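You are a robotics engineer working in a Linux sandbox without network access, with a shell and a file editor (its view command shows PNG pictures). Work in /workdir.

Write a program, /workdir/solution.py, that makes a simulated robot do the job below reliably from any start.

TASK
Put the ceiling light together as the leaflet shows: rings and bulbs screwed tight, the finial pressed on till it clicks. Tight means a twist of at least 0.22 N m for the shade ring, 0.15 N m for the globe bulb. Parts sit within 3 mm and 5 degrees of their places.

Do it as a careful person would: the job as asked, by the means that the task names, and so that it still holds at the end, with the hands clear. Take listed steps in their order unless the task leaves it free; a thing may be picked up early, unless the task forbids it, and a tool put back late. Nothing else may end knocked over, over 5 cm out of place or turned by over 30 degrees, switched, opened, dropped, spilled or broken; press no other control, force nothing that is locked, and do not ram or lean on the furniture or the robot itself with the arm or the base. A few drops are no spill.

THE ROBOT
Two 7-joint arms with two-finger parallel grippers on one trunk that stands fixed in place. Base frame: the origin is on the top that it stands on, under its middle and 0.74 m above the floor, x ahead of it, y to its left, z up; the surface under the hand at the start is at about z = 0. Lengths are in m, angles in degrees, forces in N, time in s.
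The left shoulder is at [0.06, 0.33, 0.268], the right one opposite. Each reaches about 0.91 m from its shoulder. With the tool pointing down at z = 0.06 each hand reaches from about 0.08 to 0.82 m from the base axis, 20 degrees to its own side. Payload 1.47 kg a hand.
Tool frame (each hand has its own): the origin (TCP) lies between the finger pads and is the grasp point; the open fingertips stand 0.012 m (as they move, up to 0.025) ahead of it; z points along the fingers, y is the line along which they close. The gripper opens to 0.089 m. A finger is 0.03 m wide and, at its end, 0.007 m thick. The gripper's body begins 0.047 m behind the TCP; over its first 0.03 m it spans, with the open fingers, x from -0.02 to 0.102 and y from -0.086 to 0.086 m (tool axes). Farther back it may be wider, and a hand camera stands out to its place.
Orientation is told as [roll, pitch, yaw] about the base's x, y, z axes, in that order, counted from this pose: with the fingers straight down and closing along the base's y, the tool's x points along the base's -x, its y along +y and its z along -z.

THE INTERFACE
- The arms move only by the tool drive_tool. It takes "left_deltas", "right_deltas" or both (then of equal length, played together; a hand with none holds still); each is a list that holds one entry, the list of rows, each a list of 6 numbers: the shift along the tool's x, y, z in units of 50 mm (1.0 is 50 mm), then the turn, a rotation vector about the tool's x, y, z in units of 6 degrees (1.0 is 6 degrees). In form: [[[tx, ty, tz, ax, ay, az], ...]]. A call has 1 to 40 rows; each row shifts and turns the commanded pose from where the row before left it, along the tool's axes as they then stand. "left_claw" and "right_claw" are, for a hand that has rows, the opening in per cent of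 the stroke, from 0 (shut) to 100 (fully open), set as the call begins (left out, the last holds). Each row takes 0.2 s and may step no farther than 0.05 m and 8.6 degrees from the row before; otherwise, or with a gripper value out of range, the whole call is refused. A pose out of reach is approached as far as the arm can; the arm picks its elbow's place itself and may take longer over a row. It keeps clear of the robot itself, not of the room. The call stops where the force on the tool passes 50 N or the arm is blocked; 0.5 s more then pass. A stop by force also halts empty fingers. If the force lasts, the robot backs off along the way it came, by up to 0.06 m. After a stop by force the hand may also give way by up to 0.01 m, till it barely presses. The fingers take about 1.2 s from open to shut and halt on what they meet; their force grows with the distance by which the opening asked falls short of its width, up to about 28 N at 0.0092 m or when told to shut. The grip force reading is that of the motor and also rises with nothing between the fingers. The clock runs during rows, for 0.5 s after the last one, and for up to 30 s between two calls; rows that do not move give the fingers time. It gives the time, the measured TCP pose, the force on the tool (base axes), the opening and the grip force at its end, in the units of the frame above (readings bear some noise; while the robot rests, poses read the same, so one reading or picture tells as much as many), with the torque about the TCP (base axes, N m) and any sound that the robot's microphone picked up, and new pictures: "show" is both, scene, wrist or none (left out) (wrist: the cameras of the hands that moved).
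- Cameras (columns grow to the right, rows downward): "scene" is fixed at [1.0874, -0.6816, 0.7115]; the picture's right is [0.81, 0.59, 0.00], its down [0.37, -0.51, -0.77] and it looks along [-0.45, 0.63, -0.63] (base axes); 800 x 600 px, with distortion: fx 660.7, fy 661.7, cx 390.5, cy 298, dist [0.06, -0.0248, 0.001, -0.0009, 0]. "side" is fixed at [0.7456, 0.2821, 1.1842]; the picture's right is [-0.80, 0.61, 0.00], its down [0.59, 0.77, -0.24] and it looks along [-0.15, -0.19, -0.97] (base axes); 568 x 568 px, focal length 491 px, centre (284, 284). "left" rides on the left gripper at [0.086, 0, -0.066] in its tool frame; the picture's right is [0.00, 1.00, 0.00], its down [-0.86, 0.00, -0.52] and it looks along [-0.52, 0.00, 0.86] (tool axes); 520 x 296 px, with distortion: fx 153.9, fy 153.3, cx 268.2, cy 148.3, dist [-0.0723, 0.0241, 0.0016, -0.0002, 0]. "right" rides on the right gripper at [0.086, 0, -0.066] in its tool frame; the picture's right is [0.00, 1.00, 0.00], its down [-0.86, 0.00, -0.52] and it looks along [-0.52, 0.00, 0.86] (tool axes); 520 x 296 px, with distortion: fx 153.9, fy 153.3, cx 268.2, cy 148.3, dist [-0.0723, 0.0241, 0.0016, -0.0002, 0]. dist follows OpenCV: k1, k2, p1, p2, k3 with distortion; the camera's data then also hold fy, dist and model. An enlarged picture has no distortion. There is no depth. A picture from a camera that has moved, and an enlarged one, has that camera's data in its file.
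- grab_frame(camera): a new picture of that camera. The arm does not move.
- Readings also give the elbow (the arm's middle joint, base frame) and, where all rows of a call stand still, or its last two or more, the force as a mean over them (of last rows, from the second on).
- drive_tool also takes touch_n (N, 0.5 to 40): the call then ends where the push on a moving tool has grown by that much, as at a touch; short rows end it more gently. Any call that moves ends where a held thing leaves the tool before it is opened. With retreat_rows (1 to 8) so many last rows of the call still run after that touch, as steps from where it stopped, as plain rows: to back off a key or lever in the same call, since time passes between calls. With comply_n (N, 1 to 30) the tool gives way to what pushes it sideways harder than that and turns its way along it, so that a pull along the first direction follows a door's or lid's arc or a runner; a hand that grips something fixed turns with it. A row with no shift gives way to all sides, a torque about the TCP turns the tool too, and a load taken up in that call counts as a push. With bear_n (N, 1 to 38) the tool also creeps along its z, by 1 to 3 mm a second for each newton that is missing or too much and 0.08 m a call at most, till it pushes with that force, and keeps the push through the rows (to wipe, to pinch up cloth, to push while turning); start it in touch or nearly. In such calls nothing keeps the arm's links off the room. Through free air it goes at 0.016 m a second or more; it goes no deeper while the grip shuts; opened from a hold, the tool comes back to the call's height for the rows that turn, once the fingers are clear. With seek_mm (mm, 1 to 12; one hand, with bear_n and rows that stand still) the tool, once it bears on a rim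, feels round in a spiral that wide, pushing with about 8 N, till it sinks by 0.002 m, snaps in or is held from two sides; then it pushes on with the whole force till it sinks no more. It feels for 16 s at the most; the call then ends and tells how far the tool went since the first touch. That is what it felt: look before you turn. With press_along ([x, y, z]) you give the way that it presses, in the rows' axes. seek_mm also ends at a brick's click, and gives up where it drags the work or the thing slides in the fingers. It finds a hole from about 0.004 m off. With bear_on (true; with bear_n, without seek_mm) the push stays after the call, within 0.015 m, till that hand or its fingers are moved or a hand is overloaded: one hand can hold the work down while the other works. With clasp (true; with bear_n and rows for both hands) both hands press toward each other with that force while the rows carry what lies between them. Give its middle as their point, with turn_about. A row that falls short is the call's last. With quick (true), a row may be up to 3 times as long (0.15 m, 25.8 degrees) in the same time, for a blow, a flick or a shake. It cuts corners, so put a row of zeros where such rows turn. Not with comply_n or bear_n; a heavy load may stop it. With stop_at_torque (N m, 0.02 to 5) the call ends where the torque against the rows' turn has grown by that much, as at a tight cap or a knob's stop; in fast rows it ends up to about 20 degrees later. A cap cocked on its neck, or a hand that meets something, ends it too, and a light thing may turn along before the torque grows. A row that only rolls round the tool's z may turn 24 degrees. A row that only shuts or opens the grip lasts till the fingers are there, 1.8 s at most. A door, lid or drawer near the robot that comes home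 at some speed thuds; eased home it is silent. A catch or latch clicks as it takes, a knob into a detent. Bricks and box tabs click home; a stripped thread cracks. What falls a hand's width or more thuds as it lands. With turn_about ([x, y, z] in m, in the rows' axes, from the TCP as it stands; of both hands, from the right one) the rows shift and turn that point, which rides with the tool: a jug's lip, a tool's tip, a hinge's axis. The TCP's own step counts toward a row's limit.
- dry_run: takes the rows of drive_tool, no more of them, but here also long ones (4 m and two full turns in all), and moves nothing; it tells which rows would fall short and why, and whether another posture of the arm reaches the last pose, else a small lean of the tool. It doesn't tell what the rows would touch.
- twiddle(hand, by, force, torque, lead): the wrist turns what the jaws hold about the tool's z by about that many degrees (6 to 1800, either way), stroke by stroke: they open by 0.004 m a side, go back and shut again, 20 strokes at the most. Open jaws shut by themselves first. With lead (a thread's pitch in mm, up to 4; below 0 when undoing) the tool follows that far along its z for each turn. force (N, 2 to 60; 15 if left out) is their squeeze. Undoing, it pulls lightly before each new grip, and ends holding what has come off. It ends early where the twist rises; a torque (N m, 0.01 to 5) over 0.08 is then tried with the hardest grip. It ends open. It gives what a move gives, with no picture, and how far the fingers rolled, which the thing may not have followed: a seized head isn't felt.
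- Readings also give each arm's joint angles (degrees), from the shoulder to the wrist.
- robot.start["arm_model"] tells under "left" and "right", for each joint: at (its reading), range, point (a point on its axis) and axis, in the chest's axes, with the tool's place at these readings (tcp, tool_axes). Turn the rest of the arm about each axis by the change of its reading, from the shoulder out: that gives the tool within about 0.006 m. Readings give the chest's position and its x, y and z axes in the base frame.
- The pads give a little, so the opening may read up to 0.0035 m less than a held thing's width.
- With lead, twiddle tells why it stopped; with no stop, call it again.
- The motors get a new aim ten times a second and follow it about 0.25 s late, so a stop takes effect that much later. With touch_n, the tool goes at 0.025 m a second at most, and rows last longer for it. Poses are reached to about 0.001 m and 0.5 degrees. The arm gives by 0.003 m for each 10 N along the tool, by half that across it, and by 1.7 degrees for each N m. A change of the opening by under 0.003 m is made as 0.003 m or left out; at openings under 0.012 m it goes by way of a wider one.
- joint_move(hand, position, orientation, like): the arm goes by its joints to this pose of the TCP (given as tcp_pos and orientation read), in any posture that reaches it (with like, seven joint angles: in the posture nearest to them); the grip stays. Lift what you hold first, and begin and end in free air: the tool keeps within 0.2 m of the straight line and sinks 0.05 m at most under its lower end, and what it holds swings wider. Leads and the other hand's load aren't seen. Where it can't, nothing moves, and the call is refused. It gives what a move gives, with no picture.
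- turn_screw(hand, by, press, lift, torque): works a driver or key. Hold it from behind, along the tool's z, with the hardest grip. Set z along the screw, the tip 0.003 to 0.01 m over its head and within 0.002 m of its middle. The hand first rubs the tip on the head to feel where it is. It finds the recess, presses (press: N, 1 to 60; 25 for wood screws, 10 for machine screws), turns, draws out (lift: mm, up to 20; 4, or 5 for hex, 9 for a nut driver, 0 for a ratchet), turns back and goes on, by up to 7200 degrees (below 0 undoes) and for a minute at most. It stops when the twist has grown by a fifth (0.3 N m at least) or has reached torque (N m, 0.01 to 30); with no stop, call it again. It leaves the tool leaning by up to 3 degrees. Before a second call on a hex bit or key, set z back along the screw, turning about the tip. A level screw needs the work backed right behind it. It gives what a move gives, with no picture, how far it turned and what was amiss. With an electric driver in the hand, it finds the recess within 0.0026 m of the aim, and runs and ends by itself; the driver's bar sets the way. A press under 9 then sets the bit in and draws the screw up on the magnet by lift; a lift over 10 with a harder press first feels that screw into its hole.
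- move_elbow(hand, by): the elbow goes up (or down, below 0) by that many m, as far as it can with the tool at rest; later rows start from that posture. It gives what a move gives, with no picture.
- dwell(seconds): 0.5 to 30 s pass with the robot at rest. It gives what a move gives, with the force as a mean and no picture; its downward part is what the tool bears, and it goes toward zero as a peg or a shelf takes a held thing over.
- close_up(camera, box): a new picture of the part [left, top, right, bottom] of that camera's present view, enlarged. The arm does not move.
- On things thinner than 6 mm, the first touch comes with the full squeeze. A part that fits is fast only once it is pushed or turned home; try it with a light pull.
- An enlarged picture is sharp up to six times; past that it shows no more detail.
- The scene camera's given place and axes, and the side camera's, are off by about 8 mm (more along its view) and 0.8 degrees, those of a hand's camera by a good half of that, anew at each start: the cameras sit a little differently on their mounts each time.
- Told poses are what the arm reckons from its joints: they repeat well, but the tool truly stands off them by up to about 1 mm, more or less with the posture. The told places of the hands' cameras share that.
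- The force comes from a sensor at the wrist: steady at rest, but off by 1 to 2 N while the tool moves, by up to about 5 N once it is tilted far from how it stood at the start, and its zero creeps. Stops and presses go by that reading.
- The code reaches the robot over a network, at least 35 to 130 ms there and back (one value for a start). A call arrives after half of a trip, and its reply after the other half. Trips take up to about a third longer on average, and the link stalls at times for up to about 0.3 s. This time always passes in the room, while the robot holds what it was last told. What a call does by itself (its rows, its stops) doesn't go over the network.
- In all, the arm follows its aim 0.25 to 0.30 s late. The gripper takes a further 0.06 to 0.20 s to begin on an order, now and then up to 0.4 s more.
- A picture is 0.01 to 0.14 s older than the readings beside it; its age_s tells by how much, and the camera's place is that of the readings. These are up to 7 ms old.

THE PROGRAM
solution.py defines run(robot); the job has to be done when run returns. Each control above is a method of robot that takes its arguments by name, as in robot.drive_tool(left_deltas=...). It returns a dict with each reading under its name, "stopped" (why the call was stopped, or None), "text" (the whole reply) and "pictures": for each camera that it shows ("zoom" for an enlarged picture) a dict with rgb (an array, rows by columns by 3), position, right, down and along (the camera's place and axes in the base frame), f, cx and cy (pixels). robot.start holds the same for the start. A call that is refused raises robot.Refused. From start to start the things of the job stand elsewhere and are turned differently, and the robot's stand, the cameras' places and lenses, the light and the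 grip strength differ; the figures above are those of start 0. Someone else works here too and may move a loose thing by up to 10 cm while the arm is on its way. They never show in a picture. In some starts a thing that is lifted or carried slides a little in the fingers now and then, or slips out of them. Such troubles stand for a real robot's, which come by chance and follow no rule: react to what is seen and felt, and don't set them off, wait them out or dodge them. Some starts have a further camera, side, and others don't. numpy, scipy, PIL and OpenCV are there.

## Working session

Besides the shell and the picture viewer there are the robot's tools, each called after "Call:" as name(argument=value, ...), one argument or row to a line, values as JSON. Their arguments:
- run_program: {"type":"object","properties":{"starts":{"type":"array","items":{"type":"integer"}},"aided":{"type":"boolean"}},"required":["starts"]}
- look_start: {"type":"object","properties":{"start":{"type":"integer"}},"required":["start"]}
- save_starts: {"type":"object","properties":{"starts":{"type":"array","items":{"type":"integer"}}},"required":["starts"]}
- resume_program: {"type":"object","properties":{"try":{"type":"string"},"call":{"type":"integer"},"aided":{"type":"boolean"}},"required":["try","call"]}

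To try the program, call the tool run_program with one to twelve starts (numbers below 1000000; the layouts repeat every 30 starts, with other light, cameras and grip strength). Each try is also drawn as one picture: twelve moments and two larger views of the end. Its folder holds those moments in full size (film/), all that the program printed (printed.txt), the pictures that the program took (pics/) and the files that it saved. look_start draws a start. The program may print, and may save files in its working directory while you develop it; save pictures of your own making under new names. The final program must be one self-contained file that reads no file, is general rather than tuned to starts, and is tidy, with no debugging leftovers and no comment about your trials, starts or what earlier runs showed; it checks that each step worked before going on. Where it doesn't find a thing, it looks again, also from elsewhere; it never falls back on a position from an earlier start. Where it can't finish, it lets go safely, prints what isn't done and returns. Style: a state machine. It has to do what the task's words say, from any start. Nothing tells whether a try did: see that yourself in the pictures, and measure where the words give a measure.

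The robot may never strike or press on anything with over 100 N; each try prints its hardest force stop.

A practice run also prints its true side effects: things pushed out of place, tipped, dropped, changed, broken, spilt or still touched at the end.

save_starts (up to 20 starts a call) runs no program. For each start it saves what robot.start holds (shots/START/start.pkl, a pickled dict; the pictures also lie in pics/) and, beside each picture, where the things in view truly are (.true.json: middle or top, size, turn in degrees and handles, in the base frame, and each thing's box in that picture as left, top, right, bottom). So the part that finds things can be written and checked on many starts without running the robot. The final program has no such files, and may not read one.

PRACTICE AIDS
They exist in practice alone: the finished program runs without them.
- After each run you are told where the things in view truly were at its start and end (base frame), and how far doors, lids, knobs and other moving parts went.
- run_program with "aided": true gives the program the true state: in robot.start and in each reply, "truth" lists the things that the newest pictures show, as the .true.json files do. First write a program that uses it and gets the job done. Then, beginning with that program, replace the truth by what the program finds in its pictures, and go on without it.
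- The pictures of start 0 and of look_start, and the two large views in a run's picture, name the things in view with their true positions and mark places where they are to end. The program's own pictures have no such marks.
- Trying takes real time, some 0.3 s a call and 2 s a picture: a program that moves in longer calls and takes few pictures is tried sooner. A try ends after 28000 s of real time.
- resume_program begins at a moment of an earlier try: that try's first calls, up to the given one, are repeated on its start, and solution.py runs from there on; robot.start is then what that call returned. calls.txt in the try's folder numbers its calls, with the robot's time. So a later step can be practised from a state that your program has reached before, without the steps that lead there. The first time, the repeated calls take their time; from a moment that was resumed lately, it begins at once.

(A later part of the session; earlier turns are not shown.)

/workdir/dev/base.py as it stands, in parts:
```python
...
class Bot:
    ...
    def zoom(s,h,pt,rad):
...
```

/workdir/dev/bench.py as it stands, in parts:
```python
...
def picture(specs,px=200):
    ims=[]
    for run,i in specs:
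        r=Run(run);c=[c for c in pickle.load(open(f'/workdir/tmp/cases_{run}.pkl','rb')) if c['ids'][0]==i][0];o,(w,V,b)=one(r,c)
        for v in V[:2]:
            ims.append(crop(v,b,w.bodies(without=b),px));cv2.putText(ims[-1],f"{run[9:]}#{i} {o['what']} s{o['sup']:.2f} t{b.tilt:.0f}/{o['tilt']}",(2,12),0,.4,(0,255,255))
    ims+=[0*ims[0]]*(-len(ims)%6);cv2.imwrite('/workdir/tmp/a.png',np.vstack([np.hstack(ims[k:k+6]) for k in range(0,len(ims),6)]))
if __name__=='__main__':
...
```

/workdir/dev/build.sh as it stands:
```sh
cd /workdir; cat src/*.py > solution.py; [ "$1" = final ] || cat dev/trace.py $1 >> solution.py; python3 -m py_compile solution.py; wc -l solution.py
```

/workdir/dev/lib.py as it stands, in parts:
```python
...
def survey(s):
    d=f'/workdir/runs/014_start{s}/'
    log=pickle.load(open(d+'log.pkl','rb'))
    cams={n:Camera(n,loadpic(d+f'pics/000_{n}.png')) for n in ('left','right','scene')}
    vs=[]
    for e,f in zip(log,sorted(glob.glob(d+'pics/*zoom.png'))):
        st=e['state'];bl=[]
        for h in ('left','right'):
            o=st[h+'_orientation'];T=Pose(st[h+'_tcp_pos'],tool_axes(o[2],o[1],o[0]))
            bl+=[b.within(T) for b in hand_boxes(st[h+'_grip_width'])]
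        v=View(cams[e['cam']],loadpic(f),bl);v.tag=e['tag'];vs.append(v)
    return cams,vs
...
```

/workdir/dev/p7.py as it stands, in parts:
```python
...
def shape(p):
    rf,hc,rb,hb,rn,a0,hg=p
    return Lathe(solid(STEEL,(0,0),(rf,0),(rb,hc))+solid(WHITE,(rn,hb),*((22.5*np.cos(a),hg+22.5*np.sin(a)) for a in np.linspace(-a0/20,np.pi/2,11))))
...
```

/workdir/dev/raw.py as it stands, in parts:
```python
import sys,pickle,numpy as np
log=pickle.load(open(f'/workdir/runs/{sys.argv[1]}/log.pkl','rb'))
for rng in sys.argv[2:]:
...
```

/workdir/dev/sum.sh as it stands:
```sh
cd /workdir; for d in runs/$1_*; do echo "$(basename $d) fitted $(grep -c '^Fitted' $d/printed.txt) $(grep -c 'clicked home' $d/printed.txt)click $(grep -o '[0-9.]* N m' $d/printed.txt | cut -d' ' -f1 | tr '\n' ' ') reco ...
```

Call:
run_program(
  starts=[240,241,242,243,244,245,246,247,248,249],
)

```text
start 240: the program ran to its end; ended at 1037 s after 613 calls; force stops 0; side effects: none; picture: runs/043_start240/film.png
truly, at the start (base frame, m): socket sleeve middle [0.677, -0.224, 0.029], turned -97.0 degrees; enamel shade middle [0.67, -0.354, 0.028], turned -174.0 degrees; socket sleeve middle [0.579, -0.155, 0.029], turned 167.0 degrees; enamel shade middle [0.412, -0.362, 0.028], turned 81.0 degrees; socket sleeve middle [0.498, -0.208, 0.029], turned 48.0 degrees; enamel shade middle [0.436, 0.458, 0.028], turned -39.0 degrees; stem tube middle [0.425, -0.185, 0.053], turned 90.0 degrees; shade ring middle [0.574, 0.323, 0.02], turned 4.0 degrees; shade ring middle [0.569, 0.421, 0.02], turned 92.0 degrees; shade ring middle [0.68, 0.325, 0.02], turned 90.0 degrees; globe bulb middle [0.431, 0.212, 0.031], turned -75.0 degrees; globe bulb middle [0.565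, 0.235, 0.05], turned 90.0 degrees; globe bulb middle [0.498, 0.268, 0.031], turned 66.0 degrees; finial middle [0.67, 0.461, 0.023], turned -35.0 degrees; lamp canopy middle [0.55, 0.03, 0.068], turned 90.0 degrees; light leaflet middle [0.213, 0.012, 0.133], turned 101.0 degrees
truly, at the end (base frame, m): socket sleeve middle [0.6, 0.109, 0.049], turned -159.0 degrees; enamel shade middle [0.456, 0.033, 0.081], turned -115.0 degrees; socket sleeve middle [0.594, -0.054, 0.049], turned -166.0 degrees; enamel shade middle [0.594, -0.054, 0.081], turned 16.0 degrees; socket sleeve middle [0.455, 0.033, 0.049], turned 91.0 degrees; enamel shade middle [0.601, 0.108, 0.081], turned -31.0 degrees; stem tube middle [0.549, 0.03, 0.073], turned 125.0 degrees; shade ring middle [0.593, -0.054, 0.077], turned -22.0 degrees; shade ring middle [0.456, 0.033, 0.077], turned 95.0 degrees; shade ring middle [0.6, 0.109, 0.077], turned -55.0 degrees; globe bulb middle [0.456, 0.033, 0.109], turned 137.0 degrees; globe bulb middle [0.6, 0.109, 0.109], turned -53.0 degrees; globe bulb middle [0.593, -0.054, 0.109], turned -158.0 degrees; finial middle [0.55, 0.029, 0.131], turned 95.0 degrees; drop cloth middle [0.222, 0.59, 0.025], its own corners [[0.142, 0.687, 0.007], [0.189, 0.593, 0.001], [0.14, 0.512, 0.04], [0.304, 0.586, 0.003]], 16% lying open
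Fitted: socket sleeve, seated.
Fitted: socket sleeve, seated.
Fitted: socket sleeve, seated.
Fitted: stem tube, seated.
Fitted: finial, clicked home.
Fitted: enamel shade, seated.
Fitted: enamel shade, seated.
Fitted: enamel shade, seated.
Fitted: shade ring, tightened to 0.48 N m.
Fitted: shade ring, tightened to 0.48 N m.
Fitted: shade ring, tightened to 0.40 N m.
Fitted: globe bulb, tightened to 0.24 N m.
Fitted: globe bulb, tightened to 0.24 N m.
Fitted: globe bulb, tightened to 0.24 N m.
The light is put together.

start 241: the program ran to its end; ended at 922 s after 560 calls; force stops 0; side effects: none; picture: runs/043_start241/film.png
truly, at the start (base frame, m): socket sleeve middle [0.692, -0.229, 0.029], turned -52.0 degrees; enamel shade middle [0.666, -0.468, 0.026], turned 72.0 degrees; socket sleeve middle [0.588, -0.235, 0.029], turned 90.0 degrees; enamel shade middle [0.423, -0.39, 0.028], turned -171.0 degrees; socket sleeve middle [0.505, -0.26, 0.029], turned 94.0 degrees; enamel shade middle [0.467, 0.335, 0.028], turned 90.0 degrees; stem tube middle [0.425, -0.235, 0.053], turned 90.0 degrees; shade ring middle [0.577, 0.263, 0.02], turned 175.0 degrees; shade ring middle [0.652, 0.433, 0.016], turned 29.0 degrees; shade ring middle [0.68, 0.275, 0.02], turned 90.0 degrees; globe bulb middle [0.665, 0.185, 0.05], turned 90.0 degrees; globe bulb middle [0.565, 0.185, 0.05], turned 90.0 degrees; globe bulb middle [0.465, 0.185, 0.05], turned 90.0 degrees; finial middle [0.68, 0.362, 0.029], turned 90.0 degrees; light leaflet middle [0.226, -0.033, 0.133], turned 90.0 degrees; lamp canopy middle [0.55, -0.02, 0.068], turned 90.0 degrees
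truly, at the end (base frame, m): socket sleeve middle [0.456, -0.016, 0.049], turned 6.0 degrees; enamel shade middle [0.455, -0.016, 0.081], turned -171.0 degrees; socket sleeve middle [0.594, -0.103, 0.049], turned 87.0 degrees; enamel shade middle [0.593, -0.102, 0.081], turned 155.0 degrees; socket sleeve middle [0.599, 0.06, 0.049], turned -179.0 degrees; enamel shade middle [0.599, 0.058, 0.081], turned 85.0 degrees; stem tube middle [0.549, -0.019, 0.073], turned 72.0 degrees; shade ring middle [0.593, -0.103, 0.077], turned -29.0 degrees; shade ring middle [0.599, 0.06, 0.077], turned 67.0 degrees; shade ring middle [0.456, -0.016, 0.077], turned -118.0 degrees; globe bulb middle [0.456, -0.016, 0.109], turned -113.0 degrees; globe bulb middle [0.599, 0.06, 0.109], turned 142.0 degrees; globe bulb middle [0.593, -0.103, 0.109], turned 173.0 degrees; finial middle [0.549, -0.02, 0.131], turned 28.0 degrees; drop cloth middle [0.222, 0.54, 0.025], its own corners [[0.142, 0.637, 0.007], [0.19, 0.543, 0.001], [0.141, 0.462, 0.04], [0.304, 0.536, 0.003]], 16% lying open
Fitted: socket sleeve, seated.
Fitted: socket sleeve, seated.
Fitted: socket sleeve, seated.
Fitted: stem tube, seated.
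Fitted: finial, clicked home.
Fitted: enamel shade, seated.
Fitted: enamel shade, seated.
Fitted: enamel shade, seated.
Fitted: shade ring, tightened to 0.43 N m.
Fitted: shade ring, tightened to 0.54 N m.
Fitted: shade ring, tightened to 0.44 N m.
Fitted: globe bulb, tightened to 0.24 N m.
Fitted: globe bulb, tightened to 0.24 N m.
Fitted: globe bulb, tightened to 0.24 N m.
The light is put together.

start 242: the program ran to its end; ended at 1074 s after 640 calls; force stops 0; side effects: none; picture: runs/043_start242/film.png
truly, at the start (base frame, m): socket sleeve middle [0.711, -0.167, 0.029], turned 141.0 degrees; enamel shade middle [0.637, -0.291, 0.028], turned 90.0 degrees; socket sleeve middle [0.588, -0.185, 0.029], turned 90.0 degrees; enamel shade middle [0.421, -0.382, 0.028], turned -171.0 degrees; socket sleeve middle [0.506, -0.185, 0.029], turned 90.0 degrees; enamel shade middle [0.432, 0.415, 0.028], turned -115.0 degrees; stem tube middle [0.425, -0.185, 0.053], turned 90.0 degrees; shade ring middle [0.595, 0.325, 0.02], turned 90.0 degrees; shade ring middle [0.567, 0.41, 0.02], turned 173.0 degrees; shade ring middle [0.519, 0.224, 0.02], turned -145.0 degrees; globe bulb middle [0.665, 0.235, 0.05], turned 90.0 degrees; globe bulb middle [0.424, 0.293, 0.031], turned 127.0 degrees; globe bulb middle [0.437, 0.209, 0.031], turned -79.0 degrees; finial middle [0.724, 0.41, 0.023], turned 48.0 degrees; light leaflet middle [0.208, -0.038, 0.133], turned 82.0 degrees; lamp canopy middle [0.55, 0.03, 0.068], turned 90.0 degrees
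truly, at the end (base frame, m): socket sleeve middle [0.599, 0.11, 0.049], turned 169.0 degrees; enamel shade middle [0.457, 0.03, 0.081], turned -153.0 degrees; socket sleeve middle [0.456, 0.032, 0.049], turned 102.0 degrees; enamel shade middle [0.596, -0.052, 0.081], turned -24.0 degrees; socket sleeve middle [0.595, -0.053, 0.049], turned 118.0 degrees; enamel shade middle [0.599, 0.11, 0.081], turned -110.0 degrees; stem tube middle [0.551, 0.029, 0.073], turned 95.0 degrees; shade ring middle [0.599, 0.11, 0.077], turned 140.0 degrees; shade ring middle [0.456, 0.031, 0.077], turned -33.0 degrees; shade ring middle [0.595, -0.053, 0.077], turned -35.0 degrees; globe bulb middle [0.456, 0.031, 0.109], turned -83.0 degrees; globe bulb middle [0.599, 0.11, 0.109], turned -56.0 degrees; globe bulb middle [0.595, -0.053, 0.109], turned -112.0 degrees; finial middle [0.55, 0.029, 0.131], turned 115.0 degrees; drop cloth middle [0.222, 0.59, 0.025], its own corners [[0.142, 0.687, 0.007], [0.19, 0.593, 0.001], [0.141, 0.512, 0.04], [0.304, 0.586, 0.003]], 16% lying open
Fitted: socket sleeve, seated.
Fitted: socket sleeve, seated.
Fitted: socket sleeve, seated.
Fitted: stem tube, seated.
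Fitted: finial, clicked home.
Fitted: enamel shade, seated.
Fitted: enamel shade, seated.
Fitted: enamel shade, seated.
Fitted: shade ring, tightened to 0.48 N m.
Fitted: shade ring, tightened to 0.43 N m.
Fitted: shade ring, tightened to 0.41 N m.
Fitted: globe bulb, tightened to 0.24 N m.
Fitted: globe bulb, tightened to 0.23 N m.
Fitted: globe bulb, tightened to 0.23 N m.
The light is put together.

start 243: the program ran to its end; ended at 955 s after 587 calls; force stops 0; side effects: none; picture: runs/043_start243/film.png
truly, at the start (base frame, m): socket sleeve middle [0.719, -0.198, 0.029], turned 7.0 degrees; enamel shade middle [0.649, -0.38, 0.028], turned 30.0 degrees; socket sleeve middle [0.601, -0.197, 0.029], turned -93.0 degrees; enamel shade middle [0.44, -0.296, 0.028], turned -91.0 degrees; socket sleeve middle [0.506, -0.185, 0.029], turned 90.0 degrees; enamel shade middle [0.412, 0.436, 0.028], turned 169.0 degrees; stem tube middle [0.425, -0.185, 0.053], turned 90.0 degrees; shade ring middle [0.595, 0.325, 0.02], turned 90.0 degrees; shade ring middle [0.606, 0.507, 0.008], turned 90.0 degrees; shade ring middle [0.68, 0.325, 0.02], turned 90.0 degrees; globe bulb middle [0.665, 0.235, 0.05], turned 90.0 degrees; globe bulb middle [0.605, 0.255, 0.031], turned -3.0 degrees; globe bulb middle [0.413, 0.29, 0.031], turned 157.0 degrees; finial middle [0.686, 0.449, 0.023], turned -43.0 degrees; light leaflet middle [0.202, -0.059, 0.133], turned 95.0 degrees; lamp canopy middle [0.55, 0.03, 0.068], turned 90.0 degrees
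truly, at the end (base frame, m): socket sleeve middle [0.599, 0.112, 0.049], turned 66.0 degrees; enamel shade middle [0.457, 0.031, 0.081], turned 147.0 degrees; socket sleeve middle [0.597, -0.051, 0.049], turned -94.0 degrees; enamel shade middle [0.597, -0.052, 0.081], turned -155.0 degrees; socket sleeve middle [0.457, 0.032, 0.049], turned 118.0 degrees; enamel shade middle [0.599, 0.111, 0.081], turned 166.0 degrees; stem tube middle [0.551, 0.031, 0.073], turned 57.0 degrees; shade ring middle [0.597, -0.052, 0.077], turned -113.0 degrees; shade ring middle [0.457, 0.032, 0.077], turned -116.0 degrees; shade ring middle [0.599, 0.111, 0.077], turned 153.0 degrees; globe bulb middle [0.457, 0.032, 0.109], turned -82.0 degrees; globe bulb middle [0.599, 0.111, 0.109], turned 68.0 degrees; globe bulb middle [0.597, -0.052, 0.109], turned -84.0 degrees; finial middle [0.551, 0.03, 0.131], turned 91.0 degrees; drop cloth middle [0.222, 0.59, 0.025], its own corners [[0.142, 0.687, 0.007], [0.19, 0.593, 0.001], [0.141, 0.512, 0.04], [0.304, 0.586, 0.003]], 16% lying open
Fitted: socket sleeve, seated.
Fitted: socket sleeve, seated.
Fitted: socket sleeve, seated.
Fitted: stem tube, seated.
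Fitted: finial, clicked home.
Fitted: enamel shade, seated.
Fitted: enamel shade, seated.
Fitted: enamel shade, seated.
Fitted: shade ring, tightened to 0.49 N m.
Fitted: shade ring, tightened to 0.44 N m.
Fitted: shade ring, tightened to 0.41 N m.
Fitted: globe bulb, tightened to 0.24 N m.
Fitted: globe bulb, tightened to 0.24 N m.
Fitted: globe bulb, tightened to 0.23 N m.
The light is put together.

start 244: the program ran to its end; ended at 985 s after 579 calls; force stops 0; side effects: none; picture: runs/043_start244/film.png
truly, at the start (base frame, m): socket sleeve middle [0.71, -0.211, 0.029], turned -145.0 degrees; enamel shade middle [0.668, -0.385, 0.028], turned -110.0 degrees; socket sleeve middle [0.619, -0.164, 0.029], turned -166.0 degrees; enamel shade middle [0.429, -0.417, 0.026], turned 177.0 degrees; socket sleeve middle [0.502, -0.167, 0.029], turned -169.0 degrees; enamel shade middle [0.456, 0.45, 0.028], turned 1.0 degrees; stem tube middle [0.425, -0.185, 0.053], turned 90.0 degrees; shade ring middle [0.595, 0.325, 0.02], turned 90.0 degrees; shade ring middle [0.635, 0.497, 0.008], turned 138.0 degrees; shade ring middle [0.681, 0.312, 0.02], turned 153.0 degrees; globe bulb middle [0.665, 0.235, 0.05], turned 90.0 degrees; globe bulb middle [0.565, 0.235, 0.05], turned 90.0 degrees; globe bulb middle [0.486, 0.265, 0.031], turned -80.0 degrees; finial middle [0.688, 0.375, 0.023], turned -60.0 degrees; drop cloth middle [0.222, 0.59, 0.025], its own corners [[0.142, 0.687, 0.007], [0.19, 0.593, 0.001], [0.141, 0.512, 0.04], [0.304, 0.586, 0.003]], 16% lying open; light leaflet middle [0.217, 0.012, 0.133], turned 96.0 degrees
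truly, at the end (base frame, m): socket sleeve middle [0.603, 0.11, 0.049], turned -148.0 degrees; enamel shade middle [0.459, 0.036, 0.081], turned -71.0 degrees; socket sleeve middle [0.595, -0.052, 0.049], turned -153.0 degrees; enamel shade middle [0.594, -0.053, 0.081], turned 131.0 degrees; socket sleeve middle [0.458, 0.035, 0.049], turned -141.0 degrees; enamel shade middle [0.603, 0.11, 0.081], turned -124.0 degrees; stem tube middle [0.552, 0.031, 0.073], turned 145.0 degrees; shade ring middle [0.602, 0.11, 0.077], turned 154.0 degrees; shade ring middle [0.595, -0.053, 0.077], turned 96.0 degrees; shade ring middle [0.458, 0.035, 0.077], turned -26.0 degrees; globe bulb middle [0.458, 0.035, 0.109], turned 157.0 degrees; globe bulb middle [0.602, 0.11, 0.109], turned -68.0 degrees; globe bulb middle [0.595, -0.053, 0.109], turned 141.0 degrees; finial middle [0.552, 0.031, 0.131], turned -150.0 degrees; drop cloth middle [0.222, 0.59, 0.025], its own corners [[0.142, 0.687, 0.007], [0.19, 0.593, 0.001], [0.141, 0.512, 0.04], [0.304, 0.586, 0.003]], 16% lying open
Fitted: socket sleeve, seated.
Fitted: socket sleeve, seated.
Fitted: socket sleeve, seated.
Fitted: stem tube, seated.
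Fitted: finial, clicked home.
Fitted: enamel shade, seated.
Fitted: enamel shade, seated.
Fitted: enamel shade, seated.
Fitted: shade ring, tightened to 0.40 N m.
Fitted: shade ring, tightened to 0.45 N m.
Fitted: shade ring, tightened to 0.46 N m.
Fitted: globe bulb, tightened to 0.23 N m.
Fitted: globe bulb, tightened to 0.24 N m.
Fitted: globe bulb, tightened to 0.24 N m.
The light is put together.

start 245: the program ran to its end; ended at 987 s after 597 calls; force stops 0; side effects: none; picture: runs/043_start245/film.png
truly, at the start (base frame, m): socket sleeve middle [0.667, -0.221, 0.029], turned 87.0 degrees; enamel shade middle [0.645, -0.393, 0.028], turned 69.0 degrees; socket sleeve middle [0.588, -0.185, 0.029], turned 90.0 degrees; enamel shade middle [0.395, -0.384, 0.028], turned -124.0 degrees; socket sleeve middle [0.501, -0.16, 0.029], turned -154.0 degrees; enamel shade middle [0.414, 0.375, 0.028], turned 5.0 degrees; stem tube middle [0.425, -0.185, 0.053], turned 90.0 degrees; shade ring middle [0.595, 0.325, 0.02], turned 90.0 degrees; shade ring middle [0.623, 0.468, 0.02], turned -81.0 degrees; shade ring middle [0.68, 0.325, 0.02], turned 90.0 degrees; globe bulb middle [0.635, 0.274, 0.031], turned 103.0 degrees; globe bulb middle [0.565, 0.235, 0.05], turned 90.0 degrees; globe bulb middle [0.391, 0.266, 0.028], turned 123.0 degrees; finial middle [0.707, 0.133, 0.023], turned 31.0 degrees; light leaflet middle [0.225, -0.042, 0.133], turned 80.0 degrees; lamp canopy middle [0.55, 0.03, 0.068], turned 90.0 degrees
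truly, at the end (base frame, m): socket sleeve middle [0.595, -0.053, 0.049], turned 85.0 degrees; enamel shade middle [0.457, 0.031, 0.081], turned -174.0 degrees; socket sleeve middle [0.456, 0.032, 0.049], turned 133.0 degrees; enamel shade middle [0.596, -0.054, 0.081], turned 69.0 degrees; socket sleeve middle [0.6, 0.11, 0.049], turned -135.0 degrees; enamel shade middle [0.599, 0.11, 0.081], turned -2.0 degrees; stem tube middle [0.55, 0.029, 0.073], turned 73.0 degrees; shade ring middle [0.599, 0.11, 0.077], turned 110.0 degrees; shade ring middle [0.456, 0.032, 0.077], turned 73.0 degrees; shade ring middle [0.595, -0.053, 0.077], turned 151.0 degrees; globe bulb middle [0.456, 0.032, 0.109], turned 106.0 degrees; globe bulb middle [0.599, 0.11, 0.109], turned -76.0 degrees; globe bulb middle [0.595, -0.053, 0.109], turned 100.0 degrees; finial middle [0.55, 0.029, 0.131], turned 65.0 degrees; drop cloth middle [0.222, 0.59, 0.025], its own corners [[0.142, 0.687, 0.007], [0.189, 0.593, 0.001], [0.14, 0.512, 0.04], [0.304, 0.586, 0.003]], 16% lying open
Fitted: socket sleeve, seated.
Fitted: socket sleeve, seated.
Fitted: socket sleeve, seated.
Fitted: stem tube, seated.
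Fitted: finial, clicked home.
Fitted: enamel shade, seated.
Fitted: enamel shade, seated.
Fitted: enamel shade, seated.
Fitted: shade ring, tightened to 0.41 N m.
Fitted: shade ring, tightened to 0.52 N m.
Fitted: shade ring, tightened to 0.40 N m.
Fitted: globe bulb, tightened to 0.24 N m.
Fitted: globe bulb, tightened to 0.24 N m.
Fitted: globe bulb, tightened to 0.24 N m.
The light is put together.

start 246: the program ran to its end; ended at 1029 s after 627 calls; force stops 0; side effects: none; picture: runs/043_start246/film.png
truly, at the start (base frame, m): socket sleeve middle [0.724, -0.083, 0.029], turned -160.0 degrees; enamel shade middle [0.674, -0.398, 0.028], turned -53.0 degrees; socket sleeve middle [0.599, -0.243, 0.029], turned 176.0 degrees; enamel shade middle [0.41, -0.331, 0.028], turned 159.0 degrees; socket sleeve middle [0.682, -0.238, 0.029], turned -129.0 degrees; enamel shade middle [0.418, 0.376, 0.028], turned -143.0 degrees; stem tube middle [0.425, -0.185, 0.053], turned 90.0 degrees; shade ring middle [0.595, 0.325, 0.02], turned 90.0 degrees; shade ring middle [0.589, 0.468, 0.02], turned 156.0 degrees; shade ring middle [0.68, 0.325, 0.02], turned 90.0 degrees; globe bulb middle [0.665, 0.235, 0.05], turned 90.0 degrees; globe bulb middle [0.565, 0.235, 0.05], turned 90.0 degrees; globe bulb middle [0.423, 0.236, 0.031], turned -1.0 degrees; finial middle [0.719, 0.399, 0.023], turned -51.0 degrees; lamp canopy middle [0.55, 0.03, 0.068], turned 90.0 degrees; light leaflet middle [0.204, 0.045, 0.133], turned 99.0 degrees
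truly, at the end (base frame, m): socket sleeve middle [0.601, 0.109, 0.049], turned -119.0 degrees; enamel shade middle [0.457, 0.035, 0.081], turned 63.0 degrees; socket sleeve middle [0.457, 0.035, 0.049], turned -128.0 degrees; enamel shade middle [0.594, -0.054, 0.081], turned 95.0 degrees; socket sleeve middle [0.593, -0.054, 0.049], turned -132.0 degrees; enamel shade middle [0.602, 0.108, 0.081], turned 81.0 degrees; stem tube middle [0.55, 0.029, 0.073], turned 94.0 degrees; shade ring middle [0.601, 0.108, 0.077], turned -148.0 degrees; shade ring middle [0.593, -0.054, 0.077], turned 71.0 degrees; shade ring middle [0.457, 0.034, 0.077], turned -10.0 degrees; globe bulb middle [0.457, 0.034, 0.109], turned -116.0 degrees; globe bulb middle [0.601, 0.108, 0.109], turned 97.0 degrees; globe bulb middle [0.593, -0.054, 0.109], turned 79.0 degrees; finial middle [0.55, 0.029, 0.131], turned -130.0 degrees; drop cloth middle [0.222, 0.59, 0.025], its own corners [[0.142, 0.687, 0.007], [0.19, 0.593, 0.001], [0.141, 0.512, 0.04], [0.304, 0.586, 0.003]], 16% lying open
Fitted: socket sleeve, seated.
Fitted: socket sleeve, seated.
Fitted: socket sleeve, seated.
Fitted: stem tube, seated.
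Fitted: finial, clicked home.
Fitted: enamel shade, seated.
Fitted: enamel shade, seated.
Fitted: enamel shade, seated.
Fitted: shade ring, tightened to 0.50 N m.
Fitted: shade ring, tightened to 0.44 N m.
Fitted: shade ring, tightened to 0.49 N m.
Fitted: globe bulb, tightened to 0.23 N m.
Fitted: globe bulb, tightened to 0.24 N m.
Fitted: globe bulb, tightened to 0.24 N m.
The light is put together.

start 247: the program ran to its end; ended at 855 s after 665 calls; force stops 0; side effects: cl finial on the floor; picture: runs/043_start247/film.png
truly, at the start (base frame, m): socket sleeve middle [0.682, -0.159, 0.029], turned 123.0 degrees; enamel shade middle [0.578, -0.408, 0.028], turned -105.0 degrees; socket sleeve middle [0.589, -0.169, 0.029], turned 128.0 degrees; enamel shade middle [0.386, -0.313, 0.028], turned 75.0 degrees; socket sleeve middle [0.506, -0.185, 0.029], turned 90.0 degrees; enamel shade middle [0.428, 0.38, 0.028], turned -152.0 degrees; stem tube middle [0.425, -0.185, 0.053], turned 90.0 degrees; shade ring middle [0.582, 0.329, 0.02], turned 106.0 degrees; shade ring middle [0.653, 0.445, 0.02], turned 97.0 degrees; shade ring middle [0.683, 0.314, 0.02], turned 3.0 degrees; globe bulb middle [0.665, 0.235, 0.05], turned 90.0 degrees; globe bulb middle [0.587, 0.266, 0.031], turned 113.0 degrees; globe bulb middle [0.426, 0.238, 0.031], turned -2.0 degrees; finial middle [0.713, 0.423, 0.023], turned -81.0 degrees; light leaflet middle [0.214, 0.01, 0.133], turned 84.0 degrees; lamp canopy middle [0.55, 0.03, 0.068], turned 90.0 degrees
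truly, at the end (base frame, m): socket sleeve middle [0.597, 0.112, 0.049], turned 122.0 degrees; enamel shade middle [0.578, -0.408, 0.028], turned -105.0 degrees; socket sleeve middle [0.455, 0.03, 0.049], turned 172.0 degrees; enamel shade middle [0.386, -0.313, 0.028], turned 75.0 degrees; socket sleeve middle [0.596, -0.052, 0.049], turned 105.0 degrees; enamel shade middle [0.428, 0.38, 0.028], turned -152.0 degrees; stem tube middle [0.55, 0.03, 0.073], turned 97.0 degrees; shade ring middle [0.582, 0.329, 0.02], turned 106.0 degrees; shade ring middle [0.653, 0.445, 0.02], turned 97.0 degrees; shade ring middle [0.683, 0.314, 0.02], turned 3.0 degrees; globe bulb middle [0.665, 0.235, 0.05], turned 90.0 degrees; globe bulb middle [0.587, 0.266, 0.031], turned 113.0 degrees; globe bulb middle [0.426, 0.238, 0.031], turned -2.0 degrees; finial middle [0.583, 0.156, -0.729], turned 82.0 degrees; drop cloth middle [0.222, 0.59, 0.025], its own corners [[0.142, 0.687, 0.007], [0.19, 0.593, 0.001], [0.141, 0.512, 0.04], [0.304, 0.586, 0.003]], 16% lying open
Fitted: socket sleeve, seated.
Fitted: socket sleeve, seated.
Fitted: socket sleeve, seated.
Fitted: stem tube, seated.
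Not fitted: 1 x finial, 3 x enamel shade, 3 x shade ring, 3 x globe bulb. Last trouble: no finial is to be seen.

start 248: the program ran to its end; ended at 1064 s after 641 calls; force stops 0; side effects: none; picture: runs/043_start248/film.png
truly, at the start (base frame, m): socket sleeve middle [0.723, -0.199, 0.029], turned 112.0 degrees; enamel shade middle [0.656, -0.37, 0.028], turned 144.0 degrees; socket sleeve middle [0.602, -0.211, 0.029], turned 179.0 degrees; enamel shade middle [0.378, -0.355, 0.026], turned 47.0 degrees; socket sleeve middle [0.519, -0.185, 0.029], turned -69.0 degrees; enamel shade middle [0.487, 0.439, 0.028], turned 95.0 degrees; stem tube middle [0.425, -0.185, 0.053], turned 90.0 degrees; shade ring middle [0.595, 0.325, 0.02], turned 90.0 degrees; shade ring middle [0.35, 0.308, 0.008], turned -161.0 degrees; shade ring middle [0.68, 0.325, 0.02], turned 90.0 degrees; globe bulb middle [0.496, 0.318, 0.031], turned -155.0 degrees; globe bulb middle [0.525, 0.22, 0.031], turned -107.0 degrees; globe bulb middle [0.407, 0.226, 0.031], turned -34.0 degrees; finial middle [0.705, 0.263, 0.023], turned 174.0 degrees; light leaflet middle [0.232, 0.02, 0.133], turned 91.0 degrees; lamp canopy middle [0.55, 0.03, 0.068], turned 90.0 degrees
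truly, at the end (base frame, m): socket sleeve middle [0.592, -0.055, 0.049], turned 94.0 degrees; enamel shade middle [0.457, 0.036, 0.081], turned 171.0 degrees; socket sleeve middle [0.603, 0.108, 0.049], turned 175.0 degrees; enamel shade middle [0.592, -0.055, 0.081], turned -5.0 degrees; socket sleeve middle [0.457, 0.036, 0.049], turned -28.0 degrees; enamel shade middle [0.604, 0.108, 0.081], turned 164.0 degrees; stem tube middle [0.552, 0.03, 0.073], turned 51.0 degrees; shade ring middle [0.457, 0.037, 0.077], turned -148.0 degrees; shade ring middle [0.592, -0.055, 0.077], turned -54.0 degrees; shade ring middle [0.604, 0.108, 0.077], turned 166.0 degrees; globe bulb middle [0.457, 0.037, 0.109], turned -101.0 degrees; globe bulb middle [0.604, 0.108, 0.109], turned 140.0 degrees; globe bulb middle [0.592, -0.055, 0.109], turned 95.0 degrees; finial middle [0.551, 0.03, 0.131], turned -68.0 degrees; drop cloth middle [0.222, 0.59, 0.025], its own corners [[0.142, 0.687, 0.007], [0.19, 0.593, 0.001], [0.141, 0.512, 0.04], [0.304, 0.586, 0.003]], 16% lying open
Fitted: socket sleeve, seated.
Fitted: socket sleeve, seated.
Fitted: socket sleeve, seated.
Fitted: stem tube, seated.
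Fitted: finial, clicked home.
Fitted: enamel shade, seated.
Fitted: enamel shade, seated.
Fitted: enamel shade, seated.
Fitted: shade ring, tightened to 0.40 N m.
Fitted: shade ring, tightened to 0.47 N m.
Fitted: shade ring, tightened to 0.49 N m.
Fitted: globe bulb, tightened to 0.23 N m.
Fitted: globe bulb, tightened to 0.24 N m.
Fitted: globe bulb, tightened to 0.24 N m.
The light is put together.

start 249: the program ran to its end; ended at 1115 s after 662 calls; force stops 0; side effects: none; picture: runs/043_start249/film.png
truly, at the start (base frame, m): socket sleeve middle [0.671, -0.195, 0.029], turned -111.0 degrees; enamel shade middle [0.629, -0.414, 0.028], turned 1.0 degrees; socket sleeve middle [0.592, -0.268, 0.029], turned -82.0 degrees; enamel shade middle [0.454, -0.474, 0.025], turned -87.0 degrees; socket sleeve middle [0.506, -0.235, 0.029], turned 90.0 degrees; enamel shade middle [0.428, 0.383, 0.028], turned -159.0 degrees; stem tube middle [0.425, -0.235, 0.053], turned 90.0 degrees; shade ring middle [0.595, 0.275, 0.02], turned 90.0 degrees; shade ring middle [0.594, 0.447, 0.014], turned -30.0 degrees; shade ring middle [0.68, 0.275, 0.02], turned 90.0 degrees; globe bulb middle [0.629, 0.215, 0.031], turned 117.0 degrees; globe bulb middle [0.364, 0.234, 0.019], turned 159.0 degrees; globe bulb middle [0.489, 0.218, 0.031], turned -125.0 degrees; finial middle [0.683, 0.334, 0.023], turned 42.0 degrees; lamp canopy middle [0.55, -0.02, 0.068], turned 90.0 degrees; light leaflet middle [0.197, 0.017, 0.133], turned 88.0 degrees
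truly, at the end (base frame, m): socket sleeve middle [0.456, -0.018, 0.049], turned -68.0 degrees; enamel shade middle [0.456, -0.019, 0.081], turned 60.0 degrees; socket sleeve middle [0.595, -0.103, 0.049], turned -84.0 degrees; enamel shade middle [0.596, -0.104, 0.081], turned -17.0 degrees; socket sleeve middle [0.6, 0.06, 0.049], turned 43.0 degrees; enamel shade middle [0.6, 0.059, 0.081], turned -68.0 degrees; stem tube middle [0.55, -0.021, 0.073], turned 95.0 degrees; shade ring middle [0.457, -0.019, 0.077], turned -99.0 degrees; shade ring middle [0.596, -0.103, 0.077], turned 64.0 degrees; shade ring middle [0.599, 0.059, 0.077], turned 109.0 degrees; globe bulb middle [0.457, -0.019, 0.109], turned 104.0 degrees; globe bulb middle [0.599, 0.059, 0.109], turned 117.0 degrees; globe bulb middle [0.596, -0.103, 0.109], turned 152.0 degrees; finial middle [0.551, -0.021, 0.131], turned 95.0 degrees; drop cloth middle [0.222, 0.54, 0.025], its own corners [[0.142, 0.637, 0.007], [0.19, 0.543, 0.001], [0.141, 0.462, 0.04], [0.304, 0.536, 0.003]], 16% lying open
Fitted: socket sleeve, seated.
Fitted: socket sleeve, seated.
Fitted: socket sleeve, seated.
Fitted: stem tube, seated.
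Fitted: finial, clicked home.
Fitted: enamel shade, seated.
Fitted: enamel shade, seated.
Fitted: enamel shade, seated.
Fitted: shade ring, tightened to 0.42 N m.
Fitted: shade ring, tightened to 0.43 N m.
Fitted: shade ring, tightened to 0.55 N m.
Fitted: globe bulb, tightened to 0.24 N m.
Fitted: globe bulb, tightened to 0.24 N m.
Fitted: globe bulb, tightened to 0.24 N m.
The light is put together.
```

```bash
cd /workdir; sh dev/sum.sh 043; ls runs/043_start247; sed -n 128,200p runs/043_start247/calls.txt | cut -c1-200; ls runs/043_start247/pics | grep png | sed -n 60,110p | tr '\n' ' '
```

```text
043_start240 fitted 14 1click 0.48 0.48 0.40 0.24 0.24 0.24  recov 1 The light is put together.
043_start241 fitted 14 1click 0.43 0.54 0.44 0.24 0.24 0.24  recov 0 The light is put together.
043_start242 fitted 14 1click 0.48 0.43 0.41 0.24 0.23 0.23  recov 2 The light is put together.
043_start243 fitted 14 1click 0.49 0.44 0.41 0.24 0.24 0.23  recov 0 The light is put together.
043_start244 fitted 14 1click 0.40 0.45 0.46 0.23 0.24 0.24  recov 1 The light is put together.
043_start245 fitted 14 1click 0.41 0.52 0.40 0.24 0.24 0.24  recov 0 The light is put together.
043_start246 fitted 14 1click 0.50 0.44 0.49 0.23 0.24 0.24  recov 0 The light is put together.
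043_start247 fitted 4 0click  recov 9 Not fitted: 1 x finial, 3 x enamel shade, 3 x shade ring, 3 x globe bulb. Last trouble: no finial is to be seen.
043_start248 fitted 14 1click 0.40 0.47 0.49 0.23 0.24 0.24  recov 1 The light is put together.
043_start249 fitted 14 1click 0.42 0.43 0.55 0.24 0.24 0.24  recov 2 The light is put together.
calls.txt
film
film.png
pics
printed.txt
solution.py
128 218.9 s close_up
129 219.0 s close_up
130 223.2 s joint_move
131 228.6 s joint_move
132 230.2 s drive_tool
133 230.3 s close_up
134 230.4 s close_up
135 230.8 s close_up
136 233.7 s drive_tool
137 234.7 s drive_tool
138 234.8 s close_up
139 234.9 s close_up
140 239.0 s drive_tool
141 240.3 s drive_tool
142 242.4 s drive_tool
143 244.5 s dwell
144 245.7 s drive_tool
145 247.0 s drive_tool
146 247.1 s close_up
147 247.2 s close_up
148 247.5 s close_up
149 247.6 s close_up
150 252.3 s joint_move
151 253.1 s drive_tool
152 253.2 s close_up
153 255.0 s joint_move
154 255.9 s drive_tool
155 256.0 s close_up
156 258.4 s joint_move
157 259.3 s drive_tool
158 259.4 s close_up
159 261.1 s joint_move
160 261.9 s drive_tool
161 262.0 s close_up
162 263.8 s joint_move
163 264.6 s drive_tool
164 264.7 s close_up
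165 264.8 s close_up
166 264.9 s close_up
167 265.0 s close_up
168 274.9 s joint_move
169 276.5 s drive_tool
170 276.6 s close_up
171 278.5 s joint_move
172 279.4 s drive_tool
173 279.5 s close_up
174 281.9 s joint_move
175 282.7 s drive_tool
176 282.8 s close_up
177 285.3 s joint_move
178 287.0 s drive_tool
179 287.1 s close_up
180 288.4 s joint_move
181 289.3 s drive_tool
182 289.4 s close_up
183 289.5 s close_up
184 289.6 s close_up
185 289.7 s close_up
186 299.0 s joint_move
187 301.4 s drive_tool
188 301.5 s close_up
189 303.4 s joint_move
190 304.2 s drive_tool
191 304.3 s close_up
192 306.7 s joint_move
193 307.6 s drive_tool
194 307.7 s close_up
195 309.6 s joint_move
196 310.4 s drive_tool
197 310.5 s close_up
198 312.6 s joint_move
199 314.3 s drive_tool
200 314.4 s close_up
135_zoom.png 139_zoom.png 140_zoom.png 141_zoom.png 149_zoom.png 150_zoom.png 151_zoom.png 156_zoom.png 157_zoom.png 158_zoom.png 161_zoom.png 162_zoom.png 170_zoom.png 171_zoom.png 172_zoom.png 173_zoom.png 176_zoom.png 180_zoom.png 183_zoom.png 186_zoom.png 189_zoom.png 190_zoom.png 191_zoom.png 192_zoom.png 196_zoom.png 199_zoom.png 202_zoom.png 205_zoom.png 208_zoom.png 210_zoom.png 211_zoom.png 212_zoom.png 215_zoom.png 218_zoom.png 222_zoom.png 225_zoom.png 228_zoom.png 229_zoom.png 230_zoom.png 231_zoom.png 235_zoom.png 236_zoom.png 237_zoom.png 238_zoom.png 241_zoom.png 244_zoom.png 247_zoom.png 250_zoom.png 253_zoom.png 254_zoom.png 255_zoom.png 
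```

View /workdir/runs/043_start247/film.png

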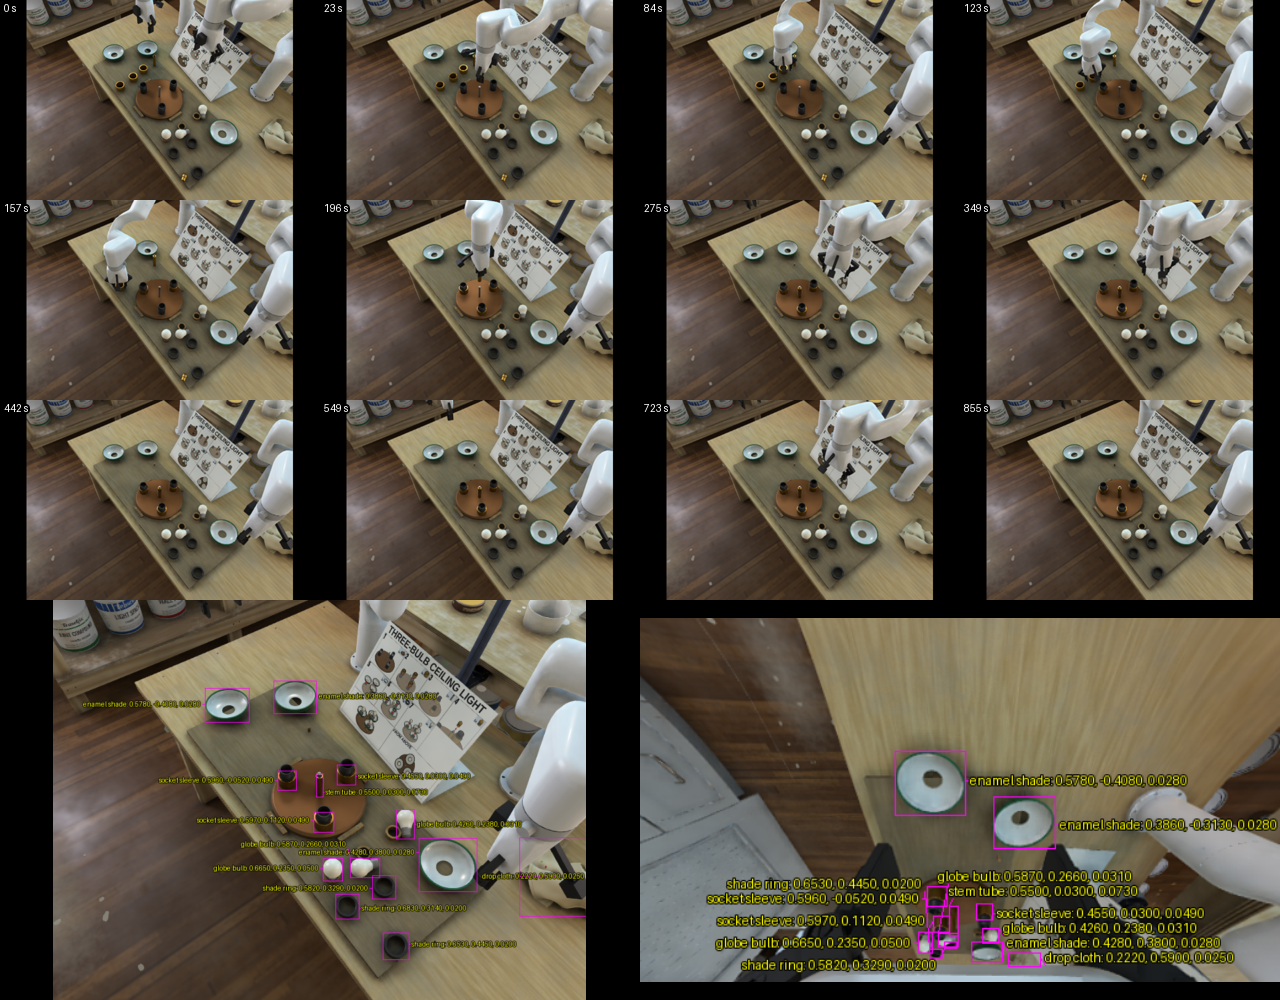

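```bash
cd /workdir; sed -n 200,275p runs/043_start247/calls.txt | awk '{printf "%s:%s:%s  ", $1,$2,substr($4,1,5)}'; echo; cat > dev/seq.py <<'E'
import sys,glob,os,cv2,json,numpy as np
d=f'/workdir/runs/{sys.argv[1]}/';a,b=int(sys.argv[2]),int(sys.argv[3])
calls=[l.split() for l in open(d+'calls.txt') if 'close_up' in l]
fs=sorted(glob.glob(d+'pics/*zoom.png'),key=lambda f:int(os.path.basename(f).split('_')[0]))
W,H=250,190;T=[]
for c,f in zip(calls,fs):
    if a<=int(c[0])<=b:
        im=cv2.imread(f);k=min(W/im.shape[1],H/im.shape[0]);im=cv2.resize(im,None,fx=k,fy=k,interpolation=cv2.INTER_AREA);o=np.zeros((H,W,3),np.uint8);o[:im.shape[0],:im.shape[1]]=im[:H,:W]
        cv2.putText(o,f'{c[0]} {c[1]}s {os.path.basename(f)[:-9]}',(3,14),0,.5,(0,255,255),1);T.append(o)
T+=[np.zeros((H,W,3),np.uint8)]*(-len(T)%5)
cv2.imwrite('/workdir/tmp/a.png',np.vstack([np.hstack(T[k:k+5]) for k in range(0,len(T),5)]))
E
python dev/seq.py 043_start247 126 167
```

```text
200:314.4:close  201:314.5:close  202:314.6:close  203:314.7:close  204:322.9:dwell  205:324.1:drive  206:324.2:close  207:324.3:close  208:324.7:close  209:324.8:close  210:327.6:joint  211:329.2:drive  212:329.4:close  213:331.2:joint  214:332.1:drive  215:332.2:close  216:334.6:joint  217:335.4:drive  218:335.5:close  219:337.2:joint  220:338.1:drive  221:338.2:close  222:339.6:joint  223:340.4:drive  224:340.6:close  225:340.6:close  226:340.7:close  227:340.9:close  228:348.5:joint  229:349.4:drive  230:349.5:close  231:351.3:joint  232:352.1:drive  233:352.2:close  234:354.8:joint  235:355.7:drive  236:355.8:close  237:357.4:joint  238:358.3:drive  239:358.4:close  240:359.6:joint  241:360.4:drive  242:360.5:close  243:360.6:close  244:360.7:close  245:360.8:close  246:369.4:dwell  247:370.7:drive  248:370.8:close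  249:370.9:close  250:372.4:close  251:372.5:close  252:374.8:joint  253:375.6:drive  254:375.7:close  255:377.5:joint  256:378.3:drive  257:378.4:close  258:380.9:joint  259:381.7:drive  260:381.8:close  261:383.5:joint  262:384.3:drive  263:384.5:close  264:386.7:joint  265:387.7:drive  266:387.8:close  267:387.9:close  268:388.1:close  269:388.2:close  270:396.9:joint  271:397.7:drive  272:398.0:close  273:399.8:joint  274:400.6:drive  275:400.8:close  
```

View /workdir/tmp/a.png

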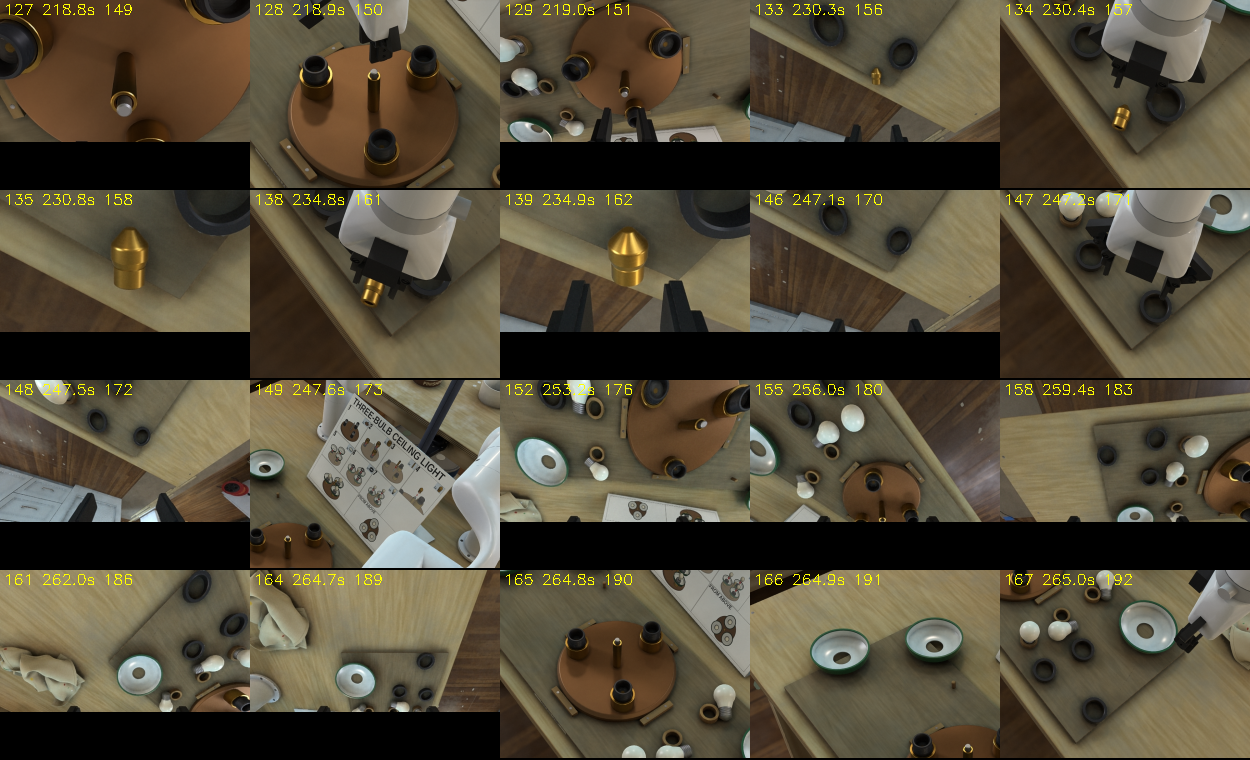

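```bash
cd /workdir; cat > solution.py <<'E'
def run(robot):
    print(robot.start["text"][:1500])
    print([t for t in robot.start.get("truth", []) if "finial" in t["name"]])
E
```

```text
(no output)
```

Call:
resume_program(
  try="043_start247",
  call=142,
)

```text
start 247: the program ran to its end; ended at 242 s after 0 calls; force stops 0; side effects: cl finial on the floor; picture: runs/044_start247/film.png
truly, at the start (base frame, m): socket sleeve middle [0.682, -0.159, 0.029], turned 123.0 degrees; enamel shade middle [0.578, -0.408, 0.028], turned -105.0 degrees; socket sleeve middle [0.589, -0.169, 0.029], turned 128.0 degrees; enamel shade middle [0.386, -0.313, 0.028], turned 75.0 degrees; socket sleeve middle [0.506, -0.185, 0.029], turned 90.0 degrees; enamel shade middle [0.428, 0.38, 0.028], turned -152.0 degrees; stem tube middle [0.425, -0.185, 0.053], turned 90.0 degrees; shade ring middle [0.582, 0.329, 0.02], turned 106.0 degrees; shade ring middle [0.653, 0.445, 0.02], turned 97.0 degrees; shade ring middle [0.683, 0.314, 0.02], turned 3.0 degrees; globe bulb middle [0.665, 0.235, 0.05], turned 90.0 degrees; globe bulb middle [0.587, 0.266, 0.031], turned 113.0 degrees; globe bulb middle [0.426, 0.238, 0.031], turned -2.0 degrees; finial middle [0.713, 0.423, 0.023], turned -81.0 degrees; light leaflet middle [0.214, 0.01, 0.133], turned 84.0 degrees; lamp canopy middle [0.55, 0.03, 0.068], turned 90.0 degrees
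truly, at the end (base frame, m): socket sleeve middle [0.597, 0.112, 0.049], turned 122.0 degrees; enamel shade middle [0.578, -0.408, 0.028], turned -105.0 degrees; socket sleeve middle [0.455, 0.03, 0.049], turned 172.0 degrees; enamel shade middle [0.386, -0.313, 0.028], turned 75.0 degrees; socket sleeve middle [0.596, -0.052, 0.049], turned 105.0 degrees; enamel shade middle [0.428, 0.38, 0.028], turned -152.0 degrees; stem tube middle [0.55, 0.03, 0.073], turned 97.0 degrees; shade ring middle [0.582, 0.329, 0.02], turned 106.0 degrees; shade ring middle [0.653, 0.445, 0.02], turned 97.0 degrees; shade ring middle [0.683, 0.314, 0.02], turned 3.0 degrees; globe bulb middle [0.665, 0.235, 0.05], turned 90.0 degrees; globe bulb middle [0.587, 0.266, 0.031], turned 113.0 degrees; globe bulb middle [0.426, 0.238, 0.031], turned -2.0 degrees; finial middle [0.818, 0.465, -0.689], turned -53.0 degrees; lamp canopy middle [0.55, 0.03, 0.068], turned 90.0 degrees
time: 242.4
left_tcp_pos: [0.7069, 0.4196, 0.1775]
left_orientation: [0.2, -9.8, 29.4]
left_ft_force: [-0.2, 0.4, -0.5]
left_ft_torque: [-0.04, -0.02, 0.01]
left_grip_width: 0.0
left_grasp_force: 22.3
left_joint angles: [-8.2, 31.5, 2.0, 84.6, -6.1, 55.1, -154.1]
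left_elbow: [0.256, 0.357, 0.49]
right_tcp_pos: [0.4996, -0.4803, 0.2999]
right_orientation: [-0.1, 0.1, 90.2]
right_ft_force: [0.1, -0.5, -0.5]
right_ft_torque: [0.08, 0.02, 0.0]
right_grip_width: 0.0289
right_grasp_force: 0.1
right_joint angles: [-13.1, -2.9, -5.5, 108.4, -0.4, 74.4, 71.3]
right_elbow: [0.095, -0.343, 0.5629]
left joints allow a turn about the tool's z of: [30.0, -360.0]
chest position: [-0.0, -0.0, 0.268]
chest axes: [[1.0, 0.0, 0.0], [0.0, 1.0, 0.0], [0.0, 0.0, 1.0]]
heard: thud
stopped in row 8 (left hand): the held thing left the tool; the commanded pose is now the measured one
[]
```

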